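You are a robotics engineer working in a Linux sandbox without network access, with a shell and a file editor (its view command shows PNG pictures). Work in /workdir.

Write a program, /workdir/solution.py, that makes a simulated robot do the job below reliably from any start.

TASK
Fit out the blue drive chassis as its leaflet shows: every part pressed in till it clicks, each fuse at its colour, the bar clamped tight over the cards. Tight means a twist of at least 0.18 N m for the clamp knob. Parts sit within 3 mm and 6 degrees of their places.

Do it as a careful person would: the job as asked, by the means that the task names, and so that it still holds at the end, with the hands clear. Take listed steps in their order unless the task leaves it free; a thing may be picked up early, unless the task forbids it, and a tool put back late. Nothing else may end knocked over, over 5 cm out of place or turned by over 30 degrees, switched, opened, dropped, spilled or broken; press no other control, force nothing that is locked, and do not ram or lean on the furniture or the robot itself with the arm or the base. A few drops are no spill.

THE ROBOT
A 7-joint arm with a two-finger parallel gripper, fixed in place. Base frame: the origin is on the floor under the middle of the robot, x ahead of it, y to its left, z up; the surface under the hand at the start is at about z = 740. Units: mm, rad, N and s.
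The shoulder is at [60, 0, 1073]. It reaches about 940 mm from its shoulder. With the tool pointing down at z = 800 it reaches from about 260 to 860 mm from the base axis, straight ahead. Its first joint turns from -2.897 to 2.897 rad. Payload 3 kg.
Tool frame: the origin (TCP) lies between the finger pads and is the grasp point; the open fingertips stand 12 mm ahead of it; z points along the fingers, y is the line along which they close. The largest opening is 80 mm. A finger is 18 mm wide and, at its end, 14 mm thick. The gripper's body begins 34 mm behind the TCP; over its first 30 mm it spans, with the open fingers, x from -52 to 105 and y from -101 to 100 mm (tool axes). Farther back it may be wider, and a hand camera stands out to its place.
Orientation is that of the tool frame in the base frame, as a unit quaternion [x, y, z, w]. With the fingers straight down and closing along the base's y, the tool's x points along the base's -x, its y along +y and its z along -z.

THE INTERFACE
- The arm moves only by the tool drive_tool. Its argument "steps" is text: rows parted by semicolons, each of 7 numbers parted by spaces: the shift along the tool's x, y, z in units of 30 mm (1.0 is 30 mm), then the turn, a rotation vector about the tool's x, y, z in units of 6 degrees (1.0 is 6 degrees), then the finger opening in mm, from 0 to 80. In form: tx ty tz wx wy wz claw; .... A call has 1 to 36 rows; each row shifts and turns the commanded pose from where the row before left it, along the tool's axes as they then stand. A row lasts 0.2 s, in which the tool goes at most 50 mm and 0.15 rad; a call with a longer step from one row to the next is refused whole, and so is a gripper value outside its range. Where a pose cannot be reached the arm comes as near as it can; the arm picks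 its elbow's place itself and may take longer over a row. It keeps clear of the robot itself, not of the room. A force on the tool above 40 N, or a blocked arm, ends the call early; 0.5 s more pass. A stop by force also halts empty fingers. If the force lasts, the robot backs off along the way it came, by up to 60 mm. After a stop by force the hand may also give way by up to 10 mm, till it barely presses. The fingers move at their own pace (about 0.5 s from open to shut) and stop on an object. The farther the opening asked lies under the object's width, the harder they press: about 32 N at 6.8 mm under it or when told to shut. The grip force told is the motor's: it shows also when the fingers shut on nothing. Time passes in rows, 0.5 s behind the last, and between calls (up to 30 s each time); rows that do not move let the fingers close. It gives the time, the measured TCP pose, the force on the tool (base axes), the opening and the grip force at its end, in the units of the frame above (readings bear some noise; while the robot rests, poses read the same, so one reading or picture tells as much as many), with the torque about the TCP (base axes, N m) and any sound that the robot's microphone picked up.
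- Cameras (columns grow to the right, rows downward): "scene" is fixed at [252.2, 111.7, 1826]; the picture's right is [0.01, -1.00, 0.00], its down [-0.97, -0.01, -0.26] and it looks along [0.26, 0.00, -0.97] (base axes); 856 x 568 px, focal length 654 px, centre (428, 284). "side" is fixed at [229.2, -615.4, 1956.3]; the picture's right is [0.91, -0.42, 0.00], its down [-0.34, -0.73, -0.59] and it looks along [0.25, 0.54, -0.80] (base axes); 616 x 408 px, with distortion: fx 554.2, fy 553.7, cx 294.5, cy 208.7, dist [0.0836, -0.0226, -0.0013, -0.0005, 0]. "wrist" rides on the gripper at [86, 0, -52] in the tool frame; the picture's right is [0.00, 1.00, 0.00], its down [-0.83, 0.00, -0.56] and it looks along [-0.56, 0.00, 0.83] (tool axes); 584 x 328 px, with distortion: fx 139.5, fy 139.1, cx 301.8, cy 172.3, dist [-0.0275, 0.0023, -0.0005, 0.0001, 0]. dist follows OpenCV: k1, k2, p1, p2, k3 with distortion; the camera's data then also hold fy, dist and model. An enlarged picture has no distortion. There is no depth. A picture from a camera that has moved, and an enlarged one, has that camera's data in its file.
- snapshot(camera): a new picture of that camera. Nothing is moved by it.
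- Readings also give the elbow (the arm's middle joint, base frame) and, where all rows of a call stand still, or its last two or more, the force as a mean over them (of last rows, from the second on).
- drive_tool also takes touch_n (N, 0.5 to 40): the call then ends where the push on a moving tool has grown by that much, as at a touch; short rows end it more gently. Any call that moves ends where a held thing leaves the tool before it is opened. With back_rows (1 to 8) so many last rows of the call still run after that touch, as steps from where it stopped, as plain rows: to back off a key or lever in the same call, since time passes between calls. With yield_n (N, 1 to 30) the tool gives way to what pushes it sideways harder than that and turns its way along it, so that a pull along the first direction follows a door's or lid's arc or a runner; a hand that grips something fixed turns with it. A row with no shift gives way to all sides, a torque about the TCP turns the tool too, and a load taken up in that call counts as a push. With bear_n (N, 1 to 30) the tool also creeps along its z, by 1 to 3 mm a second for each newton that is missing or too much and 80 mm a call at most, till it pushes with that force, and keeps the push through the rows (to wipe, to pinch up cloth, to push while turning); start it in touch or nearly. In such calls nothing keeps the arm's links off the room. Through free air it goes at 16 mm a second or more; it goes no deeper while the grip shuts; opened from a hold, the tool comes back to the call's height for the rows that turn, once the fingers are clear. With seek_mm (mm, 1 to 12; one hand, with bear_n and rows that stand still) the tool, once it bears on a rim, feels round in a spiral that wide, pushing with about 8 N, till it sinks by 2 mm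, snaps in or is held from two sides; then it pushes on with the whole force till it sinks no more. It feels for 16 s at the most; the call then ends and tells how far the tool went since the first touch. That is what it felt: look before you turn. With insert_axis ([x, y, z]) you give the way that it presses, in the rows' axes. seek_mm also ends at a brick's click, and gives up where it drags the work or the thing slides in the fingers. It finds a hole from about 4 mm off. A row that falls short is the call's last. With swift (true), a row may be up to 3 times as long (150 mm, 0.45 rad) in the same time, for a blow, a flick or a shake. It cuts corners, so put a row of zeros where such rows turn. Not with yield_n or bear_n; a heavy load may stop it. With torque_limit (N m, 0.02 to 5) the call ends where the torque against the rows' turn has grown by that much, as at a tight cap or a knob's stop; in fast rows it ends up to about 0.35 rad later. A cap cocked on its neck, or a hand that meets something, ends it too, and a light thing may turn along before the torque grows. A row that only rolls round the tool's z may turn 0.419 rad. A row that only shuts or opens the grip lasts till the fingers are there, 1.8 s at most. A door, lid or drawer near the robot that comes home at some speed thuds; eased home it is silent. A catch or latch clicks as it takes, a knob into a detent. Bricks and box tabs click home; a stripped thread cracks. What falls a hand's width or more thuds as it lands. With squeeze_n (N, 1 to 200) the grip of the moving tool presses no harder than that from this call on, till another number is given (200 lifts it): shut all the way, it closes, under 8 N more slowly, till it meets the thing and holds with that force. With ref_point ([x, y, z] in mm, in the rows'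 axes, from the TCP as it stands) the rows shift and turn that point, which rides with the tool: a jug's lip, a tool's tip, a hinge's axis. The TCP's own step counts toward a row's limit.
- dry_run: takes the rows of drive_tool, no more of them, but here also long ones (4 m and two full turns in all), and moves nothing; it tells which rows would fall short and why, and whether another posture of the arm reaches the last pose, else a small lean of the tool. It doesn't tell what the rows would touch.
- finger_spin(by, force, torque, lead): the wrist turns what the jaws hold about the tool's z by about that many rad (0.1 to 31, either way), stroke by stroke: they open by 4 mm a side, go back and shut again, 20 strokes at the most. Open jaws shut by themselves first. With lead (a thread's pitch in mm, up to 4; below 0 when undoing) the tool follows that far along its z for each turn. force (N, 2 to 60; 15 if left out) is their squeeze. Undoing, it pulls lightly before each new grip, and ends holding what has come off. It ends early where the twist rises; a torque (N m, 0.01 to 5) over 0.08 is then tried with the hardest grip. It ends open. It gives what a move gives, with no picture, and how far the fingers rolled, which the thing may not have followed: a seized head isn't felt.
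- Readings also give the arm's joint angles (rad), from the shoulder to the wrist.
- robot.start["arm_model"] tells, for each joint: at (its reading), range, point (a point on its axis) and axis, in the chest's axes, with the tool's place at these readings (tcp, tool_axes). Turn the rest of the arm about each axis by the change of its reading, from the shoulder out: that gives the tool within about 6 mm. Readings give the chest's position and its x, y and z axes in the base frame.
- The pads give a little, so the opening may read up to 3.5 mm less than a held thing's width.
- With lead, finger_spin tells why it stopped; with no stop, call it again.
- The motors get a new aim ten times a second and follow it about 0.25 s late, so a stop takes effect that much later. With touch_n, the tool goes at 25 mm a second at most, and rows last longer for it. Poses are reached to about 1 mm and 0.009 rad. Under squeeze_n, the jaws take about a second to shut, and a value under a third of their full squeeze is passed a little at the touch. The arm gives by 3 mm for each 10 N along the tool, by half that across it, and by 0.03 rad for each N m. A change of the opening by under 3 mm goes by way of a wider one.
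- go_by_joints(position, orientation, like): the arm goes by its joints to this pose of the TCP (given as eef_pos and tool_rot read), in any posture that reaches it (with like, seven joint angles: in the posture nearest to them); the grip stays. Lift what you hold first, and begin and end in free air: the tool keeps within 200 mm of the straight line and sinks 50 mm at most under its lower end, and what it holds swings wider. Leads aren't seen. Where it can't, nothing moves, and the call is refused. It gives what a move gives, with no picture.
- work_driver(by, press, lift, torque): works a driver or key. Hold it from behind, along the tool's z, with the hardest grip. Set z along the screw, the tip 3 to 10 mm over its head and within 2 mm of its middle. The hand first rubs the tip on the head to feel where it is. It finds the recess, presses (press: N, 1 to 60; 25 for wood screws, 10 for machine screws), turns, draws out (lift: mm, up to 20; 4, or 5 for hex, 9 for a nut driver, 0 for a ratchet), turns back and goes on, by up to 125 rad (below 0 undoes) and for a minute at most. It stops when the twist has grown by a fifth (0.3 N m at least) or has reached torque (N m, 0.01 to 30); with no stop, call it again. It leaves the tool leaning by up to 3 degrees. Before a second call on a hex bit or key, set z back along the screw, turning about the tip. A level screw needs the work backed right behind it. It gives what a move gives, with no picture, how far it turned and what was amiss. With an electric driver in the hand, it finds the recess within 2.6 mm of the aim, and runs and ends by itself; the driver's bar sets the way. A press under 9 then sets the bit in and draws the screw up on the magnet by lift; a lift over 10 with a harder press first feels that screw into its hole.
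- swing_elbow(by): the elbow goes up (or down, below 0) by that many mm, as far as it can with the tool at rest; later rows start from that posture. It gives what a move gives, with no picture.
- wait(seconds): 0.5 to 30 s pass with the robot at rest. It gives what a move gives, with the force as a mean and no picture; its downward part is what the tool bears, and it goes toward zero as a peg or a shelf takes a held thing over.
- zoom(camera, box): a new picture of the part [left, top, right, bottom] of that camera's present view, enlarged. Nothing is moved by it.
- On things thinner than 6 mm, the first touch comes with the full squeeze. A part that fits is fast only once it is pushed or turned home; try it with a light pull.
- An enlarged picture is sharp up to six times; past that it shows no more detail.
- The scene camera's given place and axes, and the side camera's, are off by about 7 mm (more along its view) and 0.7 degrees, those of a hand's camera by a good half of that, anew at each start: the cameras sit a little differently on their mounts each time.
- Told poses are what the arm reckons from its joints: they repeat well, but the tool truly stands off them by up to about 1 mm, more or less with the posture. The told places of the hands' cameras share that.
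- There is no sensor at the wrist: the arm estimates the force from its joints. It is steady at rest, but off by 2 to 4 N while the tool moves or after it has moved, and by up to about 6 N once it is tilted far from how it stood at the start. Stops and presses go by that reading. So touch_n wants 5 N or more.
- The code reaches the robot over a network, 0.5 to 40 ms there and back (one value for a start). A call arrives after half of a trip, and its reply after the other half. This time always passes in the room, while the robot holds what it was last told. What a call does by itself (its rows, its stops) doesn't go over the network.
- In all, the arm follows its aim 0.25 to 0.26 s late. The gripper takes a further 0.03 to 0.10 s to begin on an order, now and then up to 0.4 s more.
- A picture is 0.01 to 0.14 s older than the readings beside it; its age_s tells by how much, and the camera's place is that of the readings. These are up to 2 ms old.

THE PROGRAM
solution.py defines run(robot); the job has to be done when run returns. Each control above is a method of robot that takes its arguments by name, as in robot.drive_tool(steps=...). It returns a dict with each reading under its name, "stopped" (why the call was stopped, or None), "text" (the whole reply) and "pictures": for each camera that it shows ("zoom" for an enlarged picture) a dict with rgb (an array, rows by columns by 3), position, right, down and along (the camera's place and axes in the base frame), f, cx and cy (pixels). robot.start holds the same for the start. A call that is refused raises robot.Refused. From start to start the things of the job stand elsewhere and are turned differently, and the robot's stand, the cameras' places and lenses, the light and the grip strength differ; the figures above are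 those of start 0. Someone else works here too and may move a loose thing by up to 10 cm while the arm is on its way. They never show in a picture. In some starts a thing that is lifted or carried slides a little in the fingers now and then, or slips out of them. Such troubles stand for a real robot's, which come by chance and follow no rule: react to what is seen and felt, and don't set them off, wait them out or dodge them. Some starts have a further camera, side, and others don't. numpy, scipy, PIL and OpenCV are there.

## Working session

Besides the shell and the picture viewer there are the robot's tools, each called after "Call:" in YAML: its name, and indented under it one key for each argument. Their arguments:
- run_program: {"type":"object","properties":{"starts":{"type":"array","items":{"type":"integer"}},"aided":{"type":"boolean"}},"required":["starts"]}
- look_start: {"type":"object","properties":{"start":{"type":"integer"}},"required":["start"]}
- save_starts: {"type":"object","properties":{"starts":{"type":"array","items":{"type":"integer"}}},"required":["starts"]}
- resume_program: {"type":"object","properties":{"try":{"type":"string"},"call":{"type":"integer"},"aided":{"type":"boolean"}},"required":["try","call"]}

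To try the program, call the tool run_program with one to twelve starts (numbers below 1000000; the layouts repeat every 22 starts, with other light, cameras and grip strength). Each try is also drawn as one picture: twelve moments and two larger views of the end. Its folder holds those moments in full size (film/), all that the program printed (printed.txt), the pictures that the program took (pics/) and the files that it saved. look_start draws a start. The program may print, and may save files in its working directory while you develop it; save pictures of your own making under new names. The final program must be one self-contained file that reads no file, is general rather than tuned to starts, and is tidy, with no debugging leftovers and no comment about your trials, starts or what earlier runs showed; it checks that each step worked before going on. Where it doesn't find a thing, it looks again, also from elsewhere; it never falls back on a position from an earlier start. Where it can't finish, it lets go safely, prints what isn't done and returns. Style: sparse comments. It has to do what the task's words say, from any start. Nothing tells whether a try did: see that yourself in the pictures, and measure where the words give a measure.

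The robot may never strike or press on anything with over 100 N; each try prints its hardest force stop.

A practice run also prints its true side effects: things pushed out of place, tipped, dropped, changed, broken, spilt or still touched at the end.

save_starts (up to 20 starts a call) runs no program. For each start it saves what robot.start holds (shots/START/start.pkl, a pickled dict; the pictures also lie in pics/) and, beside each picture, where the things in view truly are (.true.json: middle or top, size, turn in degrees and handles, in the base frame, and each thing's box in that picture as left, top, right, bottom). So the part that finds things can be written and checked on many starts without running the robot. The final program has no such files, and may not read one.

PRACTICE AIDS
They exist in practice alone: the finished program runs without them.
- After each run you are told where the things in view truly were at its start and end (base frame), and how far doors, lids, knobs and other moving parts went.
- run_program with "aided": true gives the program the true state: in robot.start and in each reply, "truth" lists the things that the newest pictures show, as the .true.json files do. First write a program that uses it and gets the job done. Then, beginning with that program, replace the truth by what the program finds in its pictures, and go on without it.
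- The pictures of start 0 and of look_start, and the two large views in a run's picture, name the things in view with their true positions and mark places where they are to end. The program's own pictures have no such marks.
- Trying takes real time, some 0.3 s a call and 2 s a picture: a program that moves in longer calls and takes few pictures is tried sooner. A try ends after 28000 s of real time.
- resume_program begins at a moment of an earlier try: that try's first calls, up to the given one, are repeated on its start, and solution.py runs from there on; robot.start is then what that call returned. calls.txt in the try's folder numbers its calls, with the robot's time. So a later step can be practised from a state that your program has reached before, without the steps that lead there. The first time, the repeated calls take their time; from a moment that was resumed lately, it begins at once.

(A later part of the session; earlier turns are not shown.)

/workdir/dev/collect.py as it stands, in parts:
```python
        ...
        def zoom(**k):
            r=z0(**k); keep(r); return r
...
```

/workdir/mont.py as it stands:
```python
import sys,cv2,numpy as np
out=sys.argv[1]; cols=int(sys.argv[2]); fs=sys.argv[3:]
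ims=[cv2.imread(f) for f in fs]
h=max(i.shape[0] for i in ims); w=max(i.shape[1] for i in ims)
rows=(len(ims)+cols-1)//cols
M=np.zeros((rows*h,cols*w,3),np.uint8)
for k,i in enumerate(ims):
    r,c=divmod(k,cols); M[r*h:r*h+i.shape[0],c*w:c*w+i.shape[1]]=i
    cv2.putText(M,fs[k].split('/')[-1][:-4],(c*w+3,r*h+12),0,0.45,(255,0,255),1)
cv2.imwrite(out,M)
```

```bash
cd /workdir && cat src/20_models.py src/50_arm.py
```

```text
# ---------------------------------------------------------------- the kit and the hand

ROW_X, CAGE_X, SOCKET_TOP, BOARD_TOP, GUIDE_TOP = -56.5, 41.5, 23., 12.4, 57.3
CARD_YS, FUSE_YS, RELAY_YS = (64, 32, 0, -32, -64), (125, 98, 71), (33, -12)
BLOCK_YS, POST_YS, POST_TOP, STUD_TOP = (-48, -102, -75, -129), (112.2, -112.2), 100.5, 121.4
TRAY_TOP, RACK_TOP, RACK_PITCH, RACK_CARD_TOP = 17.5, 26., 30., 90.
TRAY_LENGTH, SLOT_X, TRAY_POCKETS = 198, -71.3, [(3, y) for y in (-57, -19, 19, 57)]


def chassis_shape():
    s = Shape(3.)
    s.box(-96.9, 0, 2.75, 299.1, 0, 22, edges="top side")
    s.box(96.9, 0, 2.75, 299.1, 0, 50, edges="top side")
    s.box(0, 0, 196.6, 299.1, 0, BOARD_TOP, edges="")
    s.print_on_top(oblong(0, 0, 191.1, 293.6), BOARD_TOP)
    for side in (-1, 1):
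        low, high = sorted((side * 149.55, side * 146.8))
        s.prism([(0, -98.3), (0, 98.3), (50, 98.3), (22, -98.3)], low, high, axis=1, edges="")
        for y in (low, high):
            s.mark([(-98.3, y, 22), (98.3, y, 50)], Z, False)
        s.box(71.3, side * 157.8, 30, 16.4, 0, 3, edges="")
        s.prism(ring(71.3, side * 158.5, 6, 8), 3, 9, edges="")
        s.box(CAGE_X + side * 42.2, 0, 2.8, 149.2, BOARD_TOP, GUIDE_TOP, edges="top side foot")
        s.box(CAGE_X + side * 37, 0, 7.4, 149.2, BOARD_TOP, GUIDE_TOP - .5, edges="")
        for y in (-48, -16, 16, 48):
            s.print_on_top(oblong(CAGE_X + side * 35.9, y, 5.4, 23.1), GUIDE_TOP)
    for y in POST_YS:
        s.prism(ring(CAGE_X, y, 6.3, 6), BOARD_TOP, POST_TOP, edges="top")
        s.prism(ring(CAGE_X, y, 3, 8), POST_TOP, STUD_TOP, edges="")
    for y in CARD_YS:
        s.box(CAGE_X, y, 66, 9.9, BOARD_TOP, SOCKET_TOP, edges="top")
        s.mark([(-2.1, y + dy, z) for dy, z in oblong(0, 44.5, 19.8, 8.4)], -X)
    for y in FUSE_YS:
        s.box(ROW_X, y, 34.8, 15, BOARD_TOP, SOCKET_TOP, edges="top side foot", bevel=.5)
        s.mark([(x, y + dy, BOARD_TOP) for x, dy in oblong(-17.3, 0, 10, 24.3)], Z, False)
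        for dx in (-8, 8):
            s.print_on_top(oblong(ROW_X + dx, y, 10.2, 3.8), SOCKET_TOP - .3)
    for y in RELAY_YS:
        s.box(ROW_X, y, 31.8, 31.8, BOARD_TOP, SOCKET_TOP, edges="top foot", bevel=.5)
        for dy in (-8, 8):
            s.print_on_top(oblong(ROW_X, y + dy, 26.1, 3.8), SOCKET_TOP - .3)
    for y in BLOCK_YS:
        s.box(ROW_X, y, 35.1, 15.1, BOARD_TOP, SOCKET_TOP + .2, edges="top", bevel=.3)
        s.print_on_top(oblong(ROW_X, y, 29.4, 9.5), SOCKET_TOP)
    return s


def tray_shape():
    s = Shape(3.)
    s.box(0, 0, TRAY_LENGTH, 150, 0, TRAY_TOP, edges="top", bevel=.5)
    holes = [oblong(SLOT_X, y, 26.4, 3.15) for y in (-46, 0, 46)]
    holes += [oblong(x, y, 28.4, 8.25) for x, y in TRAY_POCKETS]
    holes += [oblong(78, y, 22.3, 19) for y in (-35, 35)]
    for hole in holes:
        s.print_on_top(hole, TRAY_TOP)
    return s


def rack_shape():
    s = Shape(3.)
    s.box(0, 0, 92, 156, 0, RACK_TOP, edges="top", bevel=.5)
    for k in range(-2, 3):
        s.print_on_top(oblong(0, k * RACK_PITCH, 78, 3), RACK_TOP)
    return s


def leaflet_shape():
    s = Shape(3.)
    s.prism([(0, 0), (0, 250), (420, 250), (420, 242)], -210.5, 210.5, axis=1, edges="")
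    s.mark([(115, -210.5, 200), (0, -210.5, 0), (0, 210.5, 0), (115, 210.5, 200)], unit(np.array([-1, 0, .58])), False)
    return s


def rests_shape():
    s = Shape()
    for x in (-80, 80):
        s.box(x, 0, 11, 37, -20, -8)
    return s


def plates_shape():
    """The two plates of the neighbouring kit, on their frame."""
    s = Shape(3.)
    for x, top in ((53, 17), (-40, 28)):
        s.box(x, 0, 60, 160, 0, top, edges="top")
    for y in (-52, 52):
        s.box(4, y, 172, 11, 0, 10, edges="")
    return s


def wall_shape():
    s = Shape()
    s.box(400, 0, 180, 1500, 0, 900)
    return s


def add_blade(shape, x, y, width, top, tip):
    a, b = x - width / 2, x + width / 2
    outline = [(top, a), (top, b), (tip + 2.2, b), (tip, b - 1.5), (tip, a + 1.5), (tip + 2.2, a)]
    shape.prism(outline, y - .75, y + .75, axis=1, edges="top bottom")


def fuse_shape():
    s = Shape()
    s.box(0, 0, 28.8, 8.9, -21.5, 0, bevel=.7)
    for x in (-8, 8):
        add_blade(s, x, 0, 8.3, -21.5, -31.5)
    return s


def relay_shape():
    s = Shape()
    s.box(0, 0, 27.8, 27.8, -26, 0, bevel=1.2)
    for x, y in product((-7.2, 7.2), (-8, 8)):
        add_blade(s, x, y, 6.7, -26, -35.5)
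    return s


def block_shape():
    s = Shape()
    s.box(0, 0, 30.9, 13, -18.8, 0, bevel=.8)
    s.box(0, 0, 27, 7.1, -28, -18.8, edges="side bottom")
    for x in (-11.4, -3.8, 3.8, 11.4):
        s.print_on_top(ring(x, 0, 2.7, 8), .2)
        for side in (-1, 1):
            s.mark([(u, side * 6.5, z) for u, z in oblong(x, -8.9, 4.5, 6.2)], side * Y)
    return s


def knob_shape():
    s = Shape()
    s.prism(ring(0, 0, 14.5, 10), -12, 0, edges="top bottom")
    s.prism(ring(0, 0, 8, 10), -17, -12, edges="bottom")
    s.print_on_top(ring(0, 0, 3, 12), 0)
    s.mark([(x, y, -17) for x, y in ring(0, 0, 3, 12)], -Z)
    return s


def bar_shape():
    s = Shape(3.)
    s.box(0, 0, 248, 20, -8, 0, edges="top bottom")
    for x in POST_YS:
        s.print_on_top(ring(x, 0, 3.8, 16), 0)
    return s


def card_shape(heat_sink):
    s = Shape()
    s.box(0, 0, 40, 11.8, -18.3, 0, bevel=1.2)
    s.box(0, 0, 76, 2.1, -76, -16)
    s.box(-11.3, 0, 36.5, 2.1, -84, -76, edges="bottom")
    if heat_sink:
        s.box(0, -6, 28, 10, -50, -24, edges="top")
    return s


@lru_cache(None)
def finger_shape(opening):
    s = Shape()
    for side in (-1, 1):
        profile = [(0, 12), (14, 12), (14, -4), (26, -24), (26, -34), (0, -34)]
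        for part in (profile[:3] + [(0, -4)], [(0, -4)] + profile[2:]):
            s.prism([(side * (opening / 2 + y), z) for y, z in part], -9, 9, axis=0, edges="")
    return s


def palm_shape():
    s = Shape()
    s.prism([(-34, -20), (-34, 20), (-60, 30), (-100, 30), (-100, -30), (-60, -30)], -101, 101, axis=1)
    s.box(-42, 0, 24, 60, -100, -45)
    s.prism([(-45, 97), (-66, 111), (-82, 90), (-60, 74)], -24, 24, axis=1)
    s.box(58, 0, 60, 48, -90, -64)
    s.prism(ring(0, 0, 48, 12), -290, -100)
    return s


CHASSIS, TRAY, RACK, PLATES = chassis_shape(), tray_shape(), rack_shape(), plates_shape()
LEAFLET, RESTS, WALL, PALM = leaflet_shape(), rests_shape(), wall_shape(), palm_shape()


# ---------------------------------------------------------------- the arm

class Linkage:
    """The arm's joints, to foresee what it can reach and where its links will be."""

    def __init__(self, start):
        model = start["arm_model"]
        chest = pose(np.transpose(start["chest axes"]), start["chest position"])
        self.rest = np.array(model["at"])
        self.low, self.high = np.transpose(model["range"])
        self.points = apply(chest, model["point"])
        self.axes = unit(np.array(model["axis"]) @ chest[:3, :3].T)
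        self.tool = chest @ pose(Rotation.from_matrix(np.transpose(model["tool_axes"])).as_matrix(), model["tcp"])
        wrist = apply(inv(self.tool), self.points[5])
        self.wrist_depth, self.wrist_radius = -wrist[2], norm(wrist[:2])
        stretched = [self.forward(np.r_[self.rest[:3], bend, self.rest[4:]])[1] for bend in np.arange(.2, .9, .05)]
        self.reach = max(norm(points[5] - points[1]) for points in stretched)

    def slack(self, tools):
        """How much reach the arm has to spare, at best, in poses in the base frame."""
        way = apply(tools, -self.wrist_depth * Z) - self.points[1]
        along = (way * tools[:, :3, 2]).sum(1)
        return self.reach - np.hypot(along, np.sqrt((way ** 2).sum(1) - along ** 2) - self.wrist_radius)

    def forward(self, joints):
        turns = Rotation.from_rotvec(self.axes * (joints - self.rest)[:, None]).as_matrix()
        links = pose(turns, self.points - np.einsum("nij,nj->ni", turns, self.points))
        for i in range(1, 7):
            links[i] = links[i - 1] @ links[i]
        points = np.einsum("nij,nj->ni", links[:, :3, :3], self.points) + links[:, :3, 3]
        return links[6] @ self.tool, points, np.einsum("nij,nj->ni", links[:, :3, :3], self.axes)

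    def elbow_up(self, target):
        """Rough joint angles for a pose in the base frame."""
        azimuth, middle = np.arctan2(target[1, 3], target[0, 3]), (self.low[6] + self.high[6]) / 2
        roll = middle + wrap(azimuth - np.radians(bearing(target)[1]) - middle)
        return np.array([azimuth, .5, 0, 1.7, 0, .9, roll])

    def yaw_between(self, joints, start, target):
        """About how many degrees to turn from start to target, so that the last joint keeps off its stops."""
        first, last = self.elbow_up(start), self.elbow_up(target)
        return np.degrees(joints[6] + last[0] - first[0] - last[6])

    def solve(self, target, joints=None, rounds=12):
        """Joint angles for a pose in the base frame, or None; with no joints given, elbow up."""
        centring = .3 if joints is None else 0
        if joints is None:
            joints, rounds = self.elbow_up(target), 30
        for _ in range(rounds):
            tool, points, axes = self.forward(joints)
            error = np.r_[(target - tool)[:3, 3] / 300, untwist(target @ inv(tool))[3:]]
            if norm(error) < .002:
                return joints
            rates = np.vstack([np.cross(axes, tool[:3, 3] - points).T / 300, axes.T])
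            back = rates.T @ inv(rates @ rates.T + 1e-3 * np.eye(6))
            wish = np.array([0, 0, -centring * joints[2], 0, 0, 0, 0])
            step = back @ error + min(1, 20 * norm(error)) * (wish - back @ rates @ wish)
            joints = joints + step * min(1, .4 / abs(step).max())
            joints = np.clip(joints, self.low + (.08, .08, .08, .42, .08, .1, .1), self.high - .1)
        return None

    def balls(self, joints):
        """Centres and radii of spheres round the wrist and the forearm."""
        _, points, axes = self.forward(joints)
        places = [(0, 0, 62), (90, 0, 60), (85, 90, 52), (70, 170, 55), (0, 260, 68)]
        return [(points[5] + side * axes[5] - back * axes[4], radius) for side, back, radius in places]


def bearing(T):
    """A tool pose as its swing away from straight down and its yaw in degrees."""
    tilt = swing(-Z, T[:3, 2])
    return tilt, heading(-(spin(-tilt) @ T)[:3, 0])


def between(A, B, mm=42., degrees=7.5, about=0.):
    """Poses from A (left out) to B, a row apart at the most, turning the way round that is nearest to about."""
    (tilt_a, yaw_a), (tilt_b, yaw_b) = bearing(A), bearing(B)
    yaw = about + (yaw_b - yaw_a - about + 180) % 360 - 180
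    way = (B - A)[:3, 3]
    count = int(max(norm(way) / mm, (abs(yaw) + np.degrees(norm(tilt_b - tilt_a))) / degrees)) + 1
    return [shift(*(A[:3, 3] + t * way)) @ spin(tilt_a + t * (tilt_b - tilt_a)) @ turn(Z, yaw_a + t * yaw) @ DOWN
            for t in np.arange(1, count + 1) / count]


class Arm:
    """Drives the robot in the chassis frame and keeps track of the commanded pose."""

    def __init__(self, robot):
        self.robot, self.reading = robot, robot.start
        self.linkage = Linkage(robot.start)
        self.camera = Picture(robot.start["pictures"]["wrist"])
        self.frame, self.lens = np.eye(4), np.eye(4)
        self.aim = self.tool
        self.mount = inv(self.tool) @ self.camera.told
        self.opening = self.width
        self.snapped, self.popped, self.bumps = False, False, 0

    @property
    def tool(self):
        rotation = Rotation.from_quat(self.reading["tool_rot"]).as_matrix()
        return inv(self.frame) @ pose(rotation, self.reading["eef_pos"])

    @property
    def width(self):
        return self.reading["gripper_width"]

    @property
    def force(self):
        return np.array(self.reading["ft_force"])

    @property
    def joints(self):
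        return np.array(self.reading["joint angles"])

    def set_frame(self, frame, lens):
        self.aim = inv(frame) @ self.frame @ self.aim
        self.frame, self.lens = frame, lens

    def take(self, reply):
        self.reading = reply
        self.snapped |= any(sound in reply["text"] for sound in ("snap", "click"))
        self.popped |= "pop" in reply["text"]
        self.bumps += "passed its limit" in (reply["stopped"] or "")
        extra = [l for l in reply["text"].split("\n") if not l.startswith(("time_s", "eef_pos", "tool_rot", "ft_", "mean force", "gripper_", "joint", "elbow", "chest"))]  #dbg
        LOG.append(f"{reply['time_s']} {self.tool[:3, 3]} tilt {np.degrees(bearing(self.tool)[0][:2])} yaw {bearing(self.tool)[1]:.1f} err {(self.tool - self.aim)[:3, 3]} F {reply['ft_force']} Tz {reply['ft_torque'][2]} w {self.width} {reply['gripper_force']} q {reply['joint angles']} {' '.join(extra)}")  #dbg
        return reply["stopped"]

    def drive(self, path, **options):
        """Goes through the poses, one row each, and tells why it stopped early, if it did."""
        for first in range(0, len(path), 36):
            start, rows = self.aim, []
            for target in path[first:first + 36]:
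                step = untwist(inv(self.aim) @ target)
                rows.append([*step[:3] / 30, *np.degrees(step[3:]) / 6, self.opening])
                self.aim = target
            steps = ";".join(" ".join(f"{value:.5f}" for value in row) for row in rows)
            try:
                stopped = self.take(self.robot.drive_tool(steps=steps, **options))
            except self.robot.Refused as refusal:
                self.aim = start
                raise Trouble(f"a move was refused ({refusal})")
            if not stopped and "out of reach" in self.reading["text"] and self.miss(self.aim) > 3:
                stopped = "stopped at the end of its reach"
            if stopped:
                way = unit((self.aim - start)[:3, 3])
                on_line = shift(*way * (way @ (self.tool - self.aim)[:3, 3])) @ self.aim
                self.aim = on_line if "row's line" in stopped and np.allclose(start[:3, :3], self.aim[:3, :3]) else self.tool
                return stopped
        return None

    def miss(self, target):
        """How far the tool is from a pose; a degree counts as a mm."""
        way = untwist(inv(target) @ self.tool)
        return norm(np.r_[way[:3], np.degrees(way[3:])])

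    def resync(self):
        """In free air, draws the reckoned command towards the measured pose, allowing for friction."""
        way = untwist(inv(self.aim) @ self.tool)
        self.aim = self.aim @ twist(np.r_[.35 * way[:3], unit(way[3:]) * max(0, norm(way[3:]) - .009)])

    def raise_elbow(self):
        if abs(self.joints[2]) > .3:
            with suppress(self.robot.Refused):
                self.take(self.robot.swing_elbow(by=150))

    def turn_shoulder(self):
        """Takes up the usual posture for the present pose; the arm is less exact in its mirror image."""
        goal = self.frame @ self.aim
        like = self.linkage.solve(goal)
        if like is not None:
            with suppress(self.robot.Refused):
                orientation = Rotation.from_matrix(goal[:3, :3]).as_quat().tolist()
                if self.take(self.robot.go_by_joints(position=goal[:3, 3].tolist(), orientation=orientation, like=like.tolist())):
                    self.aim = self.tool

    def move(self, target, mm=42., **options):
        return self.drive(between(self.aim, target, mm), **options)

    def nudge(self, way, mm=42., **options):
        return self.move(shift(*way) @ self.aim, mm, **options)

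    def grip(self, opening, **options):
        self.opening = float(np.clip(opening, 0, 80))
        return self.drive([self.aim] * 2, **options)

    def settle(self, target, tip=(0, 0, 0), within=.3, degrees=.5):
        """Brings a point of the tool exactly to its place, against the joints' friction."""
        for _ in range(7):
            miss = apply(target, tip) - apply(self.tool, tip)
            twisted = untwist(inv(self.tool) @ target)[3:]
            straight = np.degrees(norm(twisted)) < degrees
            if norm(miss * (1, 1, .5)) < within and straight or norm((self.tool - self.aim)[:3, 3]) > 3:
                return
            turned = self.aim if straight else self.aim @ shift(*tip) @ spin(.6 * twisted) @ inv(shift(*tip))
            if self.move(shift(*.6 * miss * min(1, 5 / norm(miss))) @ turned):
                return

    def photograph(self, point, zoom):
        """An enlarged picture of the hand camera, round a point."""
        self.camera.T = self.tool @ self.mount @ self.lens
        half = self.camera.size / 2 / zoom
        middle = np.clip(self.camera.project(np.asarray(point, float)), half, self.camera.size - half)
        box = [round(float(value), 1) for value in (*middle - half, *middle + half)]
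        picture = Picture(self.robot.zoom(camera="wrist", box=box)["pictures"]["zoom"])
        picture.T = inv(self.frame) @ picture.told @ self.lens
        picture.tool = picture.T @ inv(self.mount @ self.lens)
        picture.hand = finger_shape(round(self.width)).placed(picture.tool) + PALM.placed(picture.tool)[:1]
        picture.number = len(SHOTS); SHOTS.append((picture.told, picture.T, picture.tool, self.width))  #dbg
        return picture
```

```bash
cd /workdir && cat zm.sh; sed -n 300,335p runs/048_start95/calls.txt | cut -c1-200; python3 mont.py pics/a.png 2 runs/048_start95/pics/315_zoom.png runs/048_start95/pics/317_zoom.png runs/048_start95/pics/324_zoom.png runs/048_start95/pics/346_zoom.png
```

```text
#!/bin/bash
# zm.sh out cols run idx... (0-based order of zooms)
out=$1; cols=$2; P=$(ls -d runs/$3*)/pics; shift 3
A=($(ls $P/*zoom.png)); F=""; for i in "$@"; do F="$F ${A[$i]}"; done
rm -f pics/$out.png; python3 mont.py pics/$out.png $cols $F
300 411.2 s drive_tool
301 411.9 s drive_tool
302 413.8 s drive_tool
303 417.9 s drive_tool
304 419.8 s drive_tool
305 419.8 s zoom
306 420.7 s drive_tool
307 422.2 s drive_tool
308 424.6 s drive_tool
309 425.4 s swing_elbow
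310 425.4 s zoom
311 427.3 s drive_tool
312 428.1 s swing_elbow
313 428.2 s zoom
314 431.7 s drive_tool
315 431.7 s zoom
316 434.3 s drive_tool
317 434.4 s zoom
318 436.1 s drive_tool
319 436.1 s zoom
320 438.1 s drive_tool
321 438.1 s zoom
322 443.5 s drive_tool
323 444.4 s swing_elbow
324 446.4 s drive_tool
325 450.4 s drive_tool
326 452.1 s drive_tool
327 452.1 s zoom
328 453.2 s drive_tool
329 454.7 s drive_tool
330 457.1 s drive_tool
331 458.2 s swing_elbow
332 458.2 s zoom
333 460.1 s drive_tool
334 460.2 s zoom
335 463.5 s drive_tool
```

View /workdir/pics/a.png

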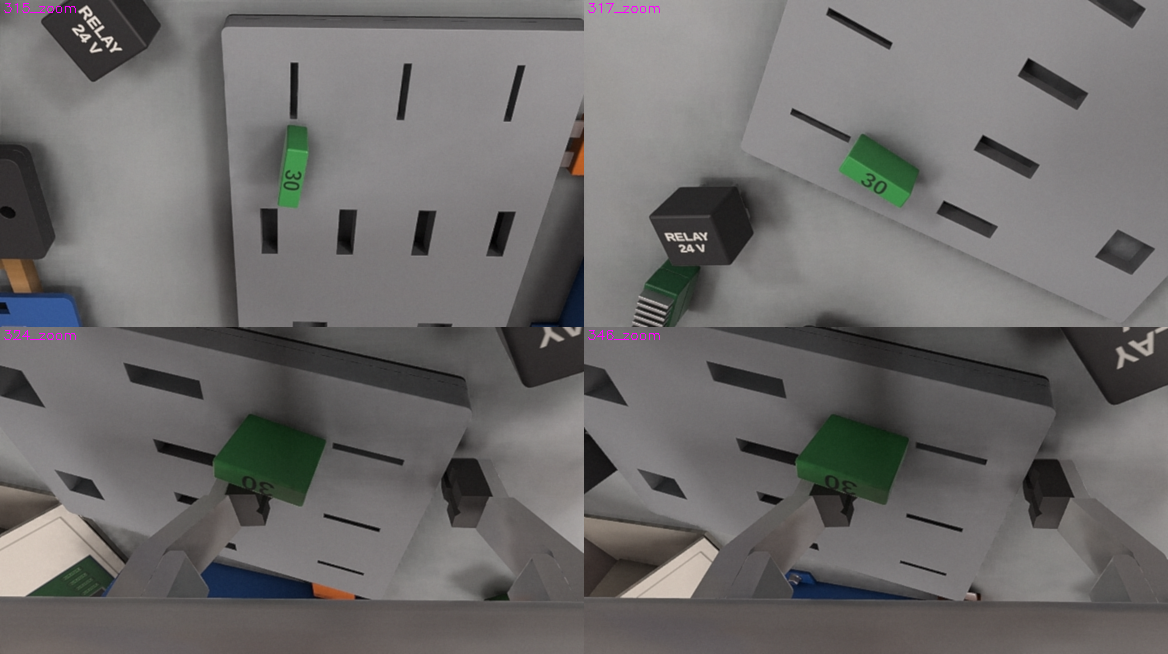

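```bash
cd /workdir && ls -d runs/*start73* runs/*start7 runs/*start95* runs/*start29* runs/*start51* 2>/dev/null; for r in runs/04[0-5]_start73; do echo == $r; grep -n -E "REL|^# tray" $r/log.txt | cut -c1-150 | head -20; done; grep -n -A22 "def slide_along" runs/045_start73/solution.py
```

```text
runs/012_start7
runs/037_start73
runs/039_start73
runs/040_start73
runs/041_start73
runs/042_start73
runs/043_start73
runs/044_start73
runs/045_start73
runs/047_start95
runs/048_start95
== runs/040_start73
38:# tray [ -25.2  -262.68    0.41   -0.1    -0.03    0.47] 0.88
== runs/041_start73
25:# tray [ -34.93 -272.89    0.39   -0.08    0.15    4.58] 0.91
51:# tray [ -39.74 -271.13    0.41   -0.14    0.07    4.96] 0.86
== runs/042_start73
21:# tray [ -20.5  -263.04    0.3    -0.11    0.23    1.05] 0.93
42:# tray [ -26.61 -261.38    0.52   -0.06    0.1     0.87] 0.93
== runs/043_start73
6:# tray [ -25.72 -264.52    0.44   -0.11   -0.01   -0.24] 0.89
7:# REL [-42.15 -46.04  39.84   0.01  -0.83  -7.28] 0.86
23:# tray [ -25.57 -282.6     0.49   -0.11   -0.01    0.41] 0.21
24:# REL [-40.31 -61.32  39.44   0.23   1.33 177.01] 0.98
40:# tray [ -37.38 -257.08    0.51   -0.11    0.     -0.46] 0.13
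41:# REL [-39.33 -76.57  39.66  -0.7   -0.05   2.29] 0.81
57:# tray [ -35.52 -270.54    0.39   -0.11   -0.02   -0.24] 0.11
58:# REL [-31.82 -90.34  39.85  -0.64  -0.1    6.11] 0.77
77:# tray [ -19.54 -284.33    0.43   -0.11   -0.01    0.04] 0.1
78:# REL [ -28.07 -105.1    39.58   -0.76   -0.03    7.14] 0.87
94:# tray [ -26.94 -257.87    0.42   -0.11   -0.01   -0.01] 0.08
95:# REL [ -20.67 -118.6    39.37   -0.61   -0.29    9.94] 0.78
111:# tray [ -26.77 -274.72    0.47   -0.1    -0.01   -0.33] 0.06
112:# REL [  -8.43 -132.05   39.75   -0.02   -0.12   14.32] 0.18
128:# tray [ -28.67 -262.87    0.45   -0.11   -0.01   -0.49] 0.07
129:# REL [ -12.92 -148.76   39.88   -0.36    1.37   23.3 ] 1.46
145:# tray [ -24.42 -248.15    0.51   -0.12   -0.02   -0.61] 0.09
146:# REL [  -7.37 -146.78   42.15  -14.06   -4.51 -154.6 ] 10.72
191:# tray [ -20.57 -246.06    0.19   -0.16    0.01   -0.64] 0.13
== runs/044_start73
25:# tray [ -18.03 -270.32    0.83   -0.16    0.19   -0.45] 0.92
== runs/045_start73
6:# tray [ -25.73 -264.38    0.37   -0.1    -0.01   -0.24] 0.89
7:# REL [-42.18 -46.03  39.84  -0.02  -0.92  -7.28] 0.95
28:# tray [ -19.59 -264.75    0.31   -0.11    0.12   -0.5 ] 0.92
29:# REL [-50.71 -46.04  40.    -1.86   1.89 171.02] 1.79
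50:# tray [ -12.2  -264.46    0.2    -0.1     0.15    0.03] 0.9
51:# REL [-65.33 -47.22  41.65 -17.55   0.2  176.01] 11.24
72:# tray [  -5.98 -263.9     0.26   -0.08    0.16    0.61] 0.88
73:# REL [-75.18 -46.42  41.76  -1.04 -10.33  -5.26] 10.29
83:# tray 0.76 0.05
92:# tray [  -6.02 -262.95    0.35   -0.13    0.08    0.38] 0.79
93:# REL [-75.4  -46.31  42.85  -1.14 -10.81  -4.88] 10.86
116:# tray [  -6.42 -262.69    0.39   -0.1     0.1    -0.01] 0.82
117:# REL [-72.78 -46.41  39.41  -0.06  -0.21  -1.4 ] 0.2
140:# tray [  -6.25 -262.65    0.49   -0.07    0.11    0.01] 0.82
141:# REL [-72.68 -46.25  39.55  -0.23  -0.19  -1.46] 0.31
164:# tray [  -6.42 -262.63    0.51   -0.06    0.11   -0.08] 0.82
165:# REL [-72.65 -46.14  39.59  -0.16   0.35 178.23] 0.29
185:# tray [  -6.5  -262.73    0.51    0.04    0.16   -0.13] 0.88
186:# REL [-71.38 -46.16  39.74  -0.21  -1.03   0.14] 0.89
211:# tray [  -6.5  -262.74    0.41   -0.      0.12   -0.19] 0.84
2177:    def slide_along(self, fuse):
2178-        """Squeezes a fuse that is stuck in the tray towards the slots, with one finger outside the tray's end."""
2179-        arm, tray, ground = self.arm, self.scene.place_of("tray"), self.scene.ground(fuse)
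2180-        x, y, _ = apply(inv(tray), fuse.middle)
2181-        span = x + (fuse.kind.size[0] + TRAY_LENGTH) / 2
2182-        tools = [tray @ shift((span - TRAY_LENGTH) / 2 + .6, y, TRAY_TOP + 10) @ turn(Y, -9) @ turn(Z, yaw) @ DOWN for yaw in (90, -90)]
2183-        for tool in tools:
2184-            if span < 75 and ground.finger_room(tool[None], 80)[0] >= 0 and self.cell.can_hold(tool, ground) is not None:
2185-                up = -32 * tool[:3, 2]
2186-                self.cell.travel(shift(*up) @ tool, min(80, span + 10))
2187-                arm.settle(shift(*up) @ tool, within=.6)
2188-                if self.feel_down(-up) < 3:
2189-                    arm.grip(0)
2190-                    for _ in range(10):
2191-                        if arm.width < span - (x - SLOT_X) or arm.drive([arm.aim] * 8):
2192-                            break
2193-                    arm.photograph(fuse.middle, 2.2)  #dbg
2194-                    arm.grip(arm.width + 8)
2195-                arm.nudge(up, 7)
2196-                return
2197-
2198-    def tip_over(self, fuse):
2199-        """Tips a fuse on the tray over its bottom edge. The fingertips roll on the tray and so hold that down."""
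```

```bash
cd /workdir && grep -n -m1 -A14 "REL" runs/045_start73/log.txt | cut -c1-150; echo; grep -n -m1 -A14 "REL" runs/044_start73/log.txt | cut -c1-150; echo; grep -n -m1 -A14 "REL" runs/047_start95/log.txt | cut -c1-150; cat dev/x1.py dev/x_end.py
```

```text
7:# REL [-42.18 -46.03  39.84  -0.02  -0.92  -7.28] 0.95
8-601.6 [ -93.74 -309.75   58.94] tilt [-0.21 -8.89] yaw 89.9 err [-0.09  0.28 -0.61] F [-0.8, -1.1, 0.6] Tz 0.05 w 79.9 0.0 q [-0.358, 0.564, -0.033,
9-603.5 [ -88.62 -309.92   27.44] tilt [-0.21 -8.89] yaw 89.9 err [ 0.05  0.09 -0.29] F [0.0, -0.6, 2.1] Tz 0.09 w 79.9 0.1 q [-0.37, 0.649, -0.016, 2
10-609.2 [ -89.12 -310.31   28.64] tilt [-0.3  -8.16] yaw 89.8 err [-0.45 -0.3   0.91] F [1.7, -0.7, -1.4] Tz 0.1 w 71.3 38.9 q [-0.358, 0.648, -0.028
11-611.4 [ -89.32 -310.41   28.64] tilt [-0.29 -8.16] yaw 89.9 err [-0.65 -0.41  0.91] F [2.4, -1.2, 2.9] Tz 0.1 w 70.2 38.0 q [-0.36, 0.646, -0.028, 
12-613.5 [ -89.22 -310.21   28.64] tilt [-0.37 -8.24] yaw 90.0 err [-0.55 -0.21  0.91] F [-1.2, -1.1, 2.0] Tz 0.37 w 69.7 38.2 q [-0.36, 0.646, -0.026
13-615.6 [ -89.02 -310.41   28.64] tilt [-0.38 -8.24] yaw 89.8 err [-0.35 -0.4   0.92] F [0.8, -0.8, 4.7] Tz -0.35 w 69.4 38.1 q [-0.36, 0.648, -0.026
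14-617.9 [ -89.22 -310.42   28.44] tilt [-0.23 -8.07] yaw 89.7 err [-0.55 -0.41  0.71] F [1.4, -0.5, 0.0] Tz 0.1 w 68.6 37.8 q [-0.36, 0.648, -0.028, 
15-620.0 [ -89.12 -310.32   28.44] tilt [-0.3  -8.16] yaw 89.7 err [-0.45 -0.31  0.71] F [-1.4, -0.3, 7.1] Tz -0.37 w 68.3 37.8 q [-0.36, 0.648, -0.02
16-622.2 [ -89.12 -310.31   28.64] tilt [-0.15 -8.16] yaw 89.7 err [-0.45 -0.3   0.91] F [1.4, -2.4, -1.8] Tz 0.15 w 67.5 37.6 q [-0.361, 0.648, -0.02
17-624.3 [ -89.42 -310.51   28.64] tilt [-0.29 -8.16] yaw 89.9 err [-0.75 -0.51  0.91] F [-0.1, -1.8, 1.0] Tz -0.04 w 66.4 36.9 q [-0.36, 0.646, -0.02
18-626.4 [ -88.82 -310.31   29.04] tilt [-0.37 -8.56] yaw 90.0 err [-0.15 -0.3   1.32] F [-2.7, -3.0, 3.9] Tz -0.2 w 66.2 39.4 q [-0.363, 0.646, -0.02
19-628.6 [ -89.12 -310.32   28.44] tilt [-0.3  -8.16] yaw 89.8 err [-0.45 -0.31  0.71] F [0.5, -1.2, 0.1] Tz 0.13 w 65.3 37.2 q [-0.36, 0.648, -0.026,
20-630.7 [ -89.62 -310.52   28.54] tilt [-0.23 -8.08] yaw 89.6 err [-0.95 -0.51  0.81] F [3.2, 3.6, 8.6] Tz 0.61 w 64.5 37.1 q [-0.358, 0.646, -0.03, 
21-632.3 [ -89.52 -310.42   28.64] tilt [-0.31 -8.16] yaw 89.7 err [-0.85 -0.41  0.91] F [-1.9, -0.6, 0.0] Tz -0.01 w 72.1 0.0 q [-0.36, 0.646, -0.026


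312:# REL [-42.13 -46.14  39.81   0.14  -0.3  171.05] 0.25
313-369.1 [ -94.55 -309.07   59.61] tilt [-0.03 -9.04] yaw 89.3 err [0.11 0.27 0.42] F [0.5, 0.5, 0.3] Tz 0.04 w 79.7 0.0 q [-0.597, 0.571, 0.182, 2.1
314-371.1 [ -89.37 -309.55   28.31] tilt [-0.04 -9.05] yaw 89.2 err [ 0.25 -0.28  0.58] F [0.6, -0.2, 0.8] Tz 0.1 w 79.7 0.0 q [-0.579, 0.654, 0.162, 
315-375.2 [ -90.77 -309.84   29.11] tilt [-0.27 -8.8 ] yaw 89.3 err [-1.15 -0.58  1.38] F [-1.0, -0.9, 2.6] Tz -0.02 w 0.0 21.3 q [-0.576, 0.651, 0.15
316-376.7 [ -90.97 -309.84   29.01] tilt [-0.18 -8.88] yaw 89.5 err [-1.35 -0.58  1.28] F [0.0, 0.5, 0.6] Tz 0.0 w 8.1 0.1 q [-0.579, 0.651, 0.162, 2.
317-378.2 [ -95.05 -309.07   59.31] tilt [-0.18 -8.88] yaw 89.5 err [-0.43  0.18 -0.03] F [-1.0, -1.4, -0.6] Tz -0.02 w 8.1 0.1 q [-0.6, 0.571, 0.183,
318-380.2 [ -61.08 -223.64  206.29] tilt [-0.05  0.28] yaw 90.0 err [0.16 0.04 0.06] F [-0.2, 0.4, -0.8] Tz -0.11 w 79.9 0.1 q [-0.461, 0.328, 0.227, 
319-381.9 [-130.98 -331.09  169.69] tilt [-0.05  0.28] yaw 90.0 err [-0.51  0.21 -0.18] F [0.8, -0.3, -0.7] Tz -0.05 w 79.9 0.1 q [-0.613, 0.311, 0.15
320-385.3 [ -90.73 -248.01  169.97] tilt [ 0.09 -0.3 ] yaw -0.2 err [0.12 0.03 0.09] F [0.0, -0.6, -0.2] Tz -0.09 w 79.9 0.1 q [-0.283, 0.321, -0.019,
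321-# examine [ -69.03 -309.48   29.14] [('green fuse', np.float64(-0.18), np.float64(0.32))] [71, 72, 73]
322-387.8 [  27.12 -310.41  287.03] tilt [ 0.09 -0.3 ] yaw -0.0 err [-0.12 -0.23 -0.01] F [-1.6, 0.6, 0.0] Tz -0.03 w 79.9 0.0 q [-0.312, 0.569, -0.03
323-389.7 [-167.12 -309.81  233.97] tilt [ 0.09 -0.3 ] yaw -0.2 err [-0.19  0.37  0.67] F [0.2, 1.2, -0.1] Tz -0.04 w 79.9 0.1 q [-0.375, 0.087, -0.07
324-392.2 [ -26.05 -200.4   233.31] tilt [-0.28  0.26] yaw -60.1 err [0.69 0.03 0.01] F [-0.9, 0.2, 0.2] Tz 0.16 w 79.9 0.1 q [-0.127, 0.363, -0.077, 
325-396.6 [ -26.19 -419.5   233.62] tilt [ 0.08 -0.1 ] yaw 59.7 err [-0.67 -0.28  0.32] F [-0.7, -0.6, -0.6] Tz -0.06 w 79.9 0.0 q [-0.616, 0.604, 0.1
326-# spots green [[-33, -330, 30], [-168, -195, 32], [-219, -219, 33], [-138, -438, 9], [-204, -210, 31], [-18, -339, 27]]


def run(robot):
    job, arm, sc = setup(robot, '047_start95', 7)
    sc.fixtures['tray'] = (TRAY, shift(-26.63, -263.61, .08) @ turn(Z, -.33))
    sc.parts = [p for i, p in job.done.items() if i < 6]
    job.done = {i: p for i, p in job.done.items() if i < 6}
    part = Part(FUSES[1], shift(-69.03, -309.48, 29.14 + 10.75) @ turn(Z, 171.6), .9)
    sc.parts.append(part)
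    sc.parts.append(Part(FUSES[2], shift(-68.19, -169.65, 6.25) @ turn(Z, 121) @ turn(X, 90) @ shift(z=10.75), .9))
    sc.parts.append(Part(RELAY, shift(-129, -381, 22.5 + 13) @ turn(Z, 31), .9))
    sc.clutter[:] = np.where(sc.clutter > 50, sc.clutter, 0)
    try:
        job.loosen(part)
        job.complete(6)
    except Exception: traceback.print_exc()
    finish()


def setup(robot, run, shot):
    st = pickle.load(open(f'/workdir/runs/{run}/state.pkl', 'rb'))
    now = robot.start
    robot.start = pickle.load(open(f'/workdir/shots/{shot}/start.pkl', 'rb'))
    job = Job(robot); arm, sc = job.arm, job.scene
    arm.reading = now; arm.aim = arm.tool; arm.opening = arm.width
    arm.mount = st['mount']
    arm.set_frame(st['frame'], st['lens'])
    S = {'chassis':CHASSIS,'wall':WALL,'leaflet':LEAFLET,'other leaflet':LEAFLET,'tray':TRAY,'rack':RACK,'rests':RESTS,'plates':PLATES}
    K = {k.name: k for k in CLICKING + [BAR, KNOB]}
    sc.clutter = cv2.resize(st['clutter'], Ground.SIZE[::-1], interpolation=cv2.INTER_NEAREST)
    sc.fixtures = {k: (S[k], T) for k, T in st['fix'].items()}
    sc.parts = [Part(K[n], T, m) for n, T, m in st['parts']]
    for i, (k, T) in enumerate(SEATS):
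        for p in sc.parts:
            if p.kind is k and norm((p.T - T)[:3, 3]) < 2: p.fitted = True; job.done[i] = p
    return job, arm, sc


def finish():
    open("log.txt", "w").write("\n".join(LOG))
    print("\n".join(l[:150] for l in LOG if l.startswith(("# REL", "# TROUBLE", "# DONE", "# found", "# plan", "# drag", "# tray [")) and not l.startswith("# drag option")))
```

```bash
cd /workdir && for r in 039 040 041 042 043 044; do echo "=== $r"; awk '/^def run\(robot\):/{c++} c>=2' runs/${r}_start73/solution.py | head -48 | cut -c1-190; done; grep -n -A18 "def slide_along" runs/043_start73/solution.py | cut -c1-190
```

```text
=== 039
def run(robot):
    job, arm, sc, part = setup(robot)
    try:
        T = part.T
        hold = T @ shift(z=-6) @ turn(Z, 90) @ DOWN
        job.cell.travel(shift(z=25) @ hold, 37)
        arm.settle(shift(z=25) @ hold)
        job.hand.feel_down(-25 * Z)
        arm.grip(0)
        tell(arm, "held")
        edge = T @ shift(14.4, 0, -21.5)
        for angle in range(0, 34, 3):
            goal = shift(z=-2.5) @ edge @ turn(Y, angle) @ inv(edge) @ hold
            st = arm.drive([goal] * 3)
            tell(arm, angle)
            if angle % 9 == 0 or st: arm.photograph(part.middle, 2.6)
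            if st: break
        arm.grip(40)
        arm.nudge(35 * Z, 7)
        part.merit = 0
        job.finder.find_again(part)
        sc.find_tray_again()
    except Exception: traceback.print_exc()
    open("log.txt", "w").write("\n".join(LOG))
    print("\n".join(l[:150] for l in LOG if l.startswith("#"))[:1500])
=== 040
def run(robot):
    job, arm, sc, part = setup(robot)
    try:
        T = part.T
        hold = T @ shift(z=-5) @ turn(Z, 180) @ DOWN
        job.cell.travel(shift(z=25) @ hold, 17)
        arm.settle(shift(z=25) @ hold)
        job.hand.feel_down(-25 * Z)
        arm.grip(0)
        tell(arm, "held")
        for side in (1, -1):
            edge = T @ shift(0, 4.45 * side, -21.5)
            for angle in [*range(0, 19, 3), 12, 6, 0]:
                goal = shift(z=-1.5) @ edge @ turn(X, -side * angle) @ inv(edge) @ hold
                st = arm.drive([goal] * 3)
                tell(arm, side * angle)
                if angle in (9, 18) or st: arm.photograph(part.middle, 2.6)
                if st: break
        arm.grip(18)
        arm.nudge(35 * Z, 7)
        part.merit = 0
        job.finder.find_again(part)
        sc.find_tray_again()
    except Exception: traceback.print_exc()
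    open("log.txt", "w").write("\n".join(LOG))
    print("\n".join(l[:150] for l in LOG if l.startswith("#"))[:1500])
=== 041
def run(robot):
    job, arm, sc, part = setup(robot)
    try:
        T = part.T
        hold = T @ shift(z=-6) @ turn(Z, 90) @ DOWN
        job.cell.travel(shift(z=25) @ hold, 37)
        arm.settle(shift(z=25) @ hold)
        job.hand.feel_down(-25 * Z)
        arm.grip(0)
        edge = T @ shift(14.4, 0, -21.5)
        arm.drive([shift(z=-2.5) @ edge @ turn(Y, a) @ inv(edge) @ hold for a in (0, 0, 2, 4, 5, 5)])
        for _ in range(6):
            arm.take(robot.wait(seconds=10)); tell(arm, "creep")
        part = again(job, part)
        T = part.T
        if T[0, 0] < 0: T = T @ turn(Z, 180)
        hold = T @ shift(z=-5) @ turn(Z, 180) @ DOWN
        job.cell.travel(shift(z=25) @ hold, 17)
        arm.settle(shift(z=25) @ hold)
        job.hand.feel_down(-25 * Z)
        arm.grip(0)
        arm.drive([shift(z=7) @ hold] * 3)
        for _ in range(3):
            arm.take(robot.wait(seconds=10)); tell(arm, "hang")
        edge = T @ shift(0, 0, -26)
        for _ in range(5):
            st = arm.drive([shift(z=6) @ edge @ turn(X, a) @ inv(edge) @ hold for a in (0, -5, -10, -10, -5, 0) * 6]); tell(arm, "rock")
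        arm.photograph(part.middle, 2.6)
        arm.drive([hold] * 3)
        part = again(job, part)
    except Exception: traceback.print_exc()
    open("log.txt", "w").write("\n".join(LOG))
=== 042
def run(robot):
    job, arm, sc, part = setup(robot)
    try:
        for side in (1, -1):
            T = part.T
            hold = T @ shift(z=-7) @ turn(Z, 90) @ DOWN
            job.cell.travel(shift(z=25) @ hold, 37)
            arm.settle(shift(z=25) @ hold)
            job.hand.feel_down(-25 * Z)
            arm.grip(0)
            rel(job, part)
            edge = T @ shift(14.4 * side, 0, -21.5)
            arm.drive([shift(z=-2.5) @ edge @ turn(Y, a * side) @ inv(edge) @ hold for a in (0, 0, 2, 4, 5, 5)])
            for _ in range(7):
                rel(job, part)
                arm.take(robot.wait(seconds=4)); tell(arm, "creep")
                if arm.width < 20: break
            part = again(job, part)
    except Exception: traceback.print_exc()
    open("log.txt", "w").write("\n".join(LOG))
=== 043
def run(robot):
    job, arm, sc, part = setup(robot)
    try:
        job.loosen(part)
        job.complete(6)
    except Exception: traceback.print_exc()
    open("log.txt", "w").write("\n".join(LOG))
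    print("\n".join(l[:150] for l in LOG if l.startswith(("# REL", "# TROUBLE", "# DONE", "# tray [", "# plan"))))
=== 044
def run(robot):
    job, arm, sc, part = setup(robot)
    try:
        tray = sc.place_of("tray")
        hold = tray @ shift(-63.5 + .6, -46, 27.5) @ turn(Y, -9) @ turn(Z, 90) @ DOWN
        up = hold[:3, 2] * -32
        job.cell.travel(shift(*up) @ hold, 80)
        arm.settle(shift(*up) @ hold)
        print(job.hand.feel_down(-up))
        rel(job, part)
        arm.grip(0)
        for _ in range(8):
            tell(arm, "squeeze")
            rel(job, part)
            arm.take(robot.wait(seconds=3))
            if arm.width < 44: break
        part = again(job, part)
    except Exception: traceback.print_exc()
    open("log.txt", "w").write("\n".join(LOG))
```

```bash
cd /workdir && python3 -c "
from PIL import Image
import glob
a=Image.open('runs/048_start95/pics/324_zoom.png'); print(a.size)
fs=sorted(glob.glob('runs/044_start73/pics/*zoom.png')); print(fs)
b=Image.open(fs[0]); c=Image.open(fs[2]); d=Image.open(fs[5])
W=Image.new('RGB',(a.width*2,a.height*2))
for i,x in enumerate((a,b,c,d)): W.paste(x.resize(a.size),((i%2)*a.width,(i//2)*a.height))
W.thumbnail((1600,1600)); W.save('pics/a.png')"
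```

```text
(584, 327)
['runs/044_start73/pics/466_zoom.png', 'runs/044_start73/pics/468_zoom.png', 'runs/044_start73/pics/470_zoom.png', 'runs/044_start73/pics/472_zoom.png', 'runs/044_start73/pics/474_zoom.png', 'runs/044_start73/pics/477_zoom.png', 'runs/044_start73/pics/479_zoom.png', 'runs/044_start73/pics/481_zoom.png', 'runs/044_start73/pics/483_zoom.png', 'runs/044_start73/pics/488_zoom.png', 'runs/044_start73/pics/490_zoom.png', 'runs/044_start73/pics/493_zoom.png']
```

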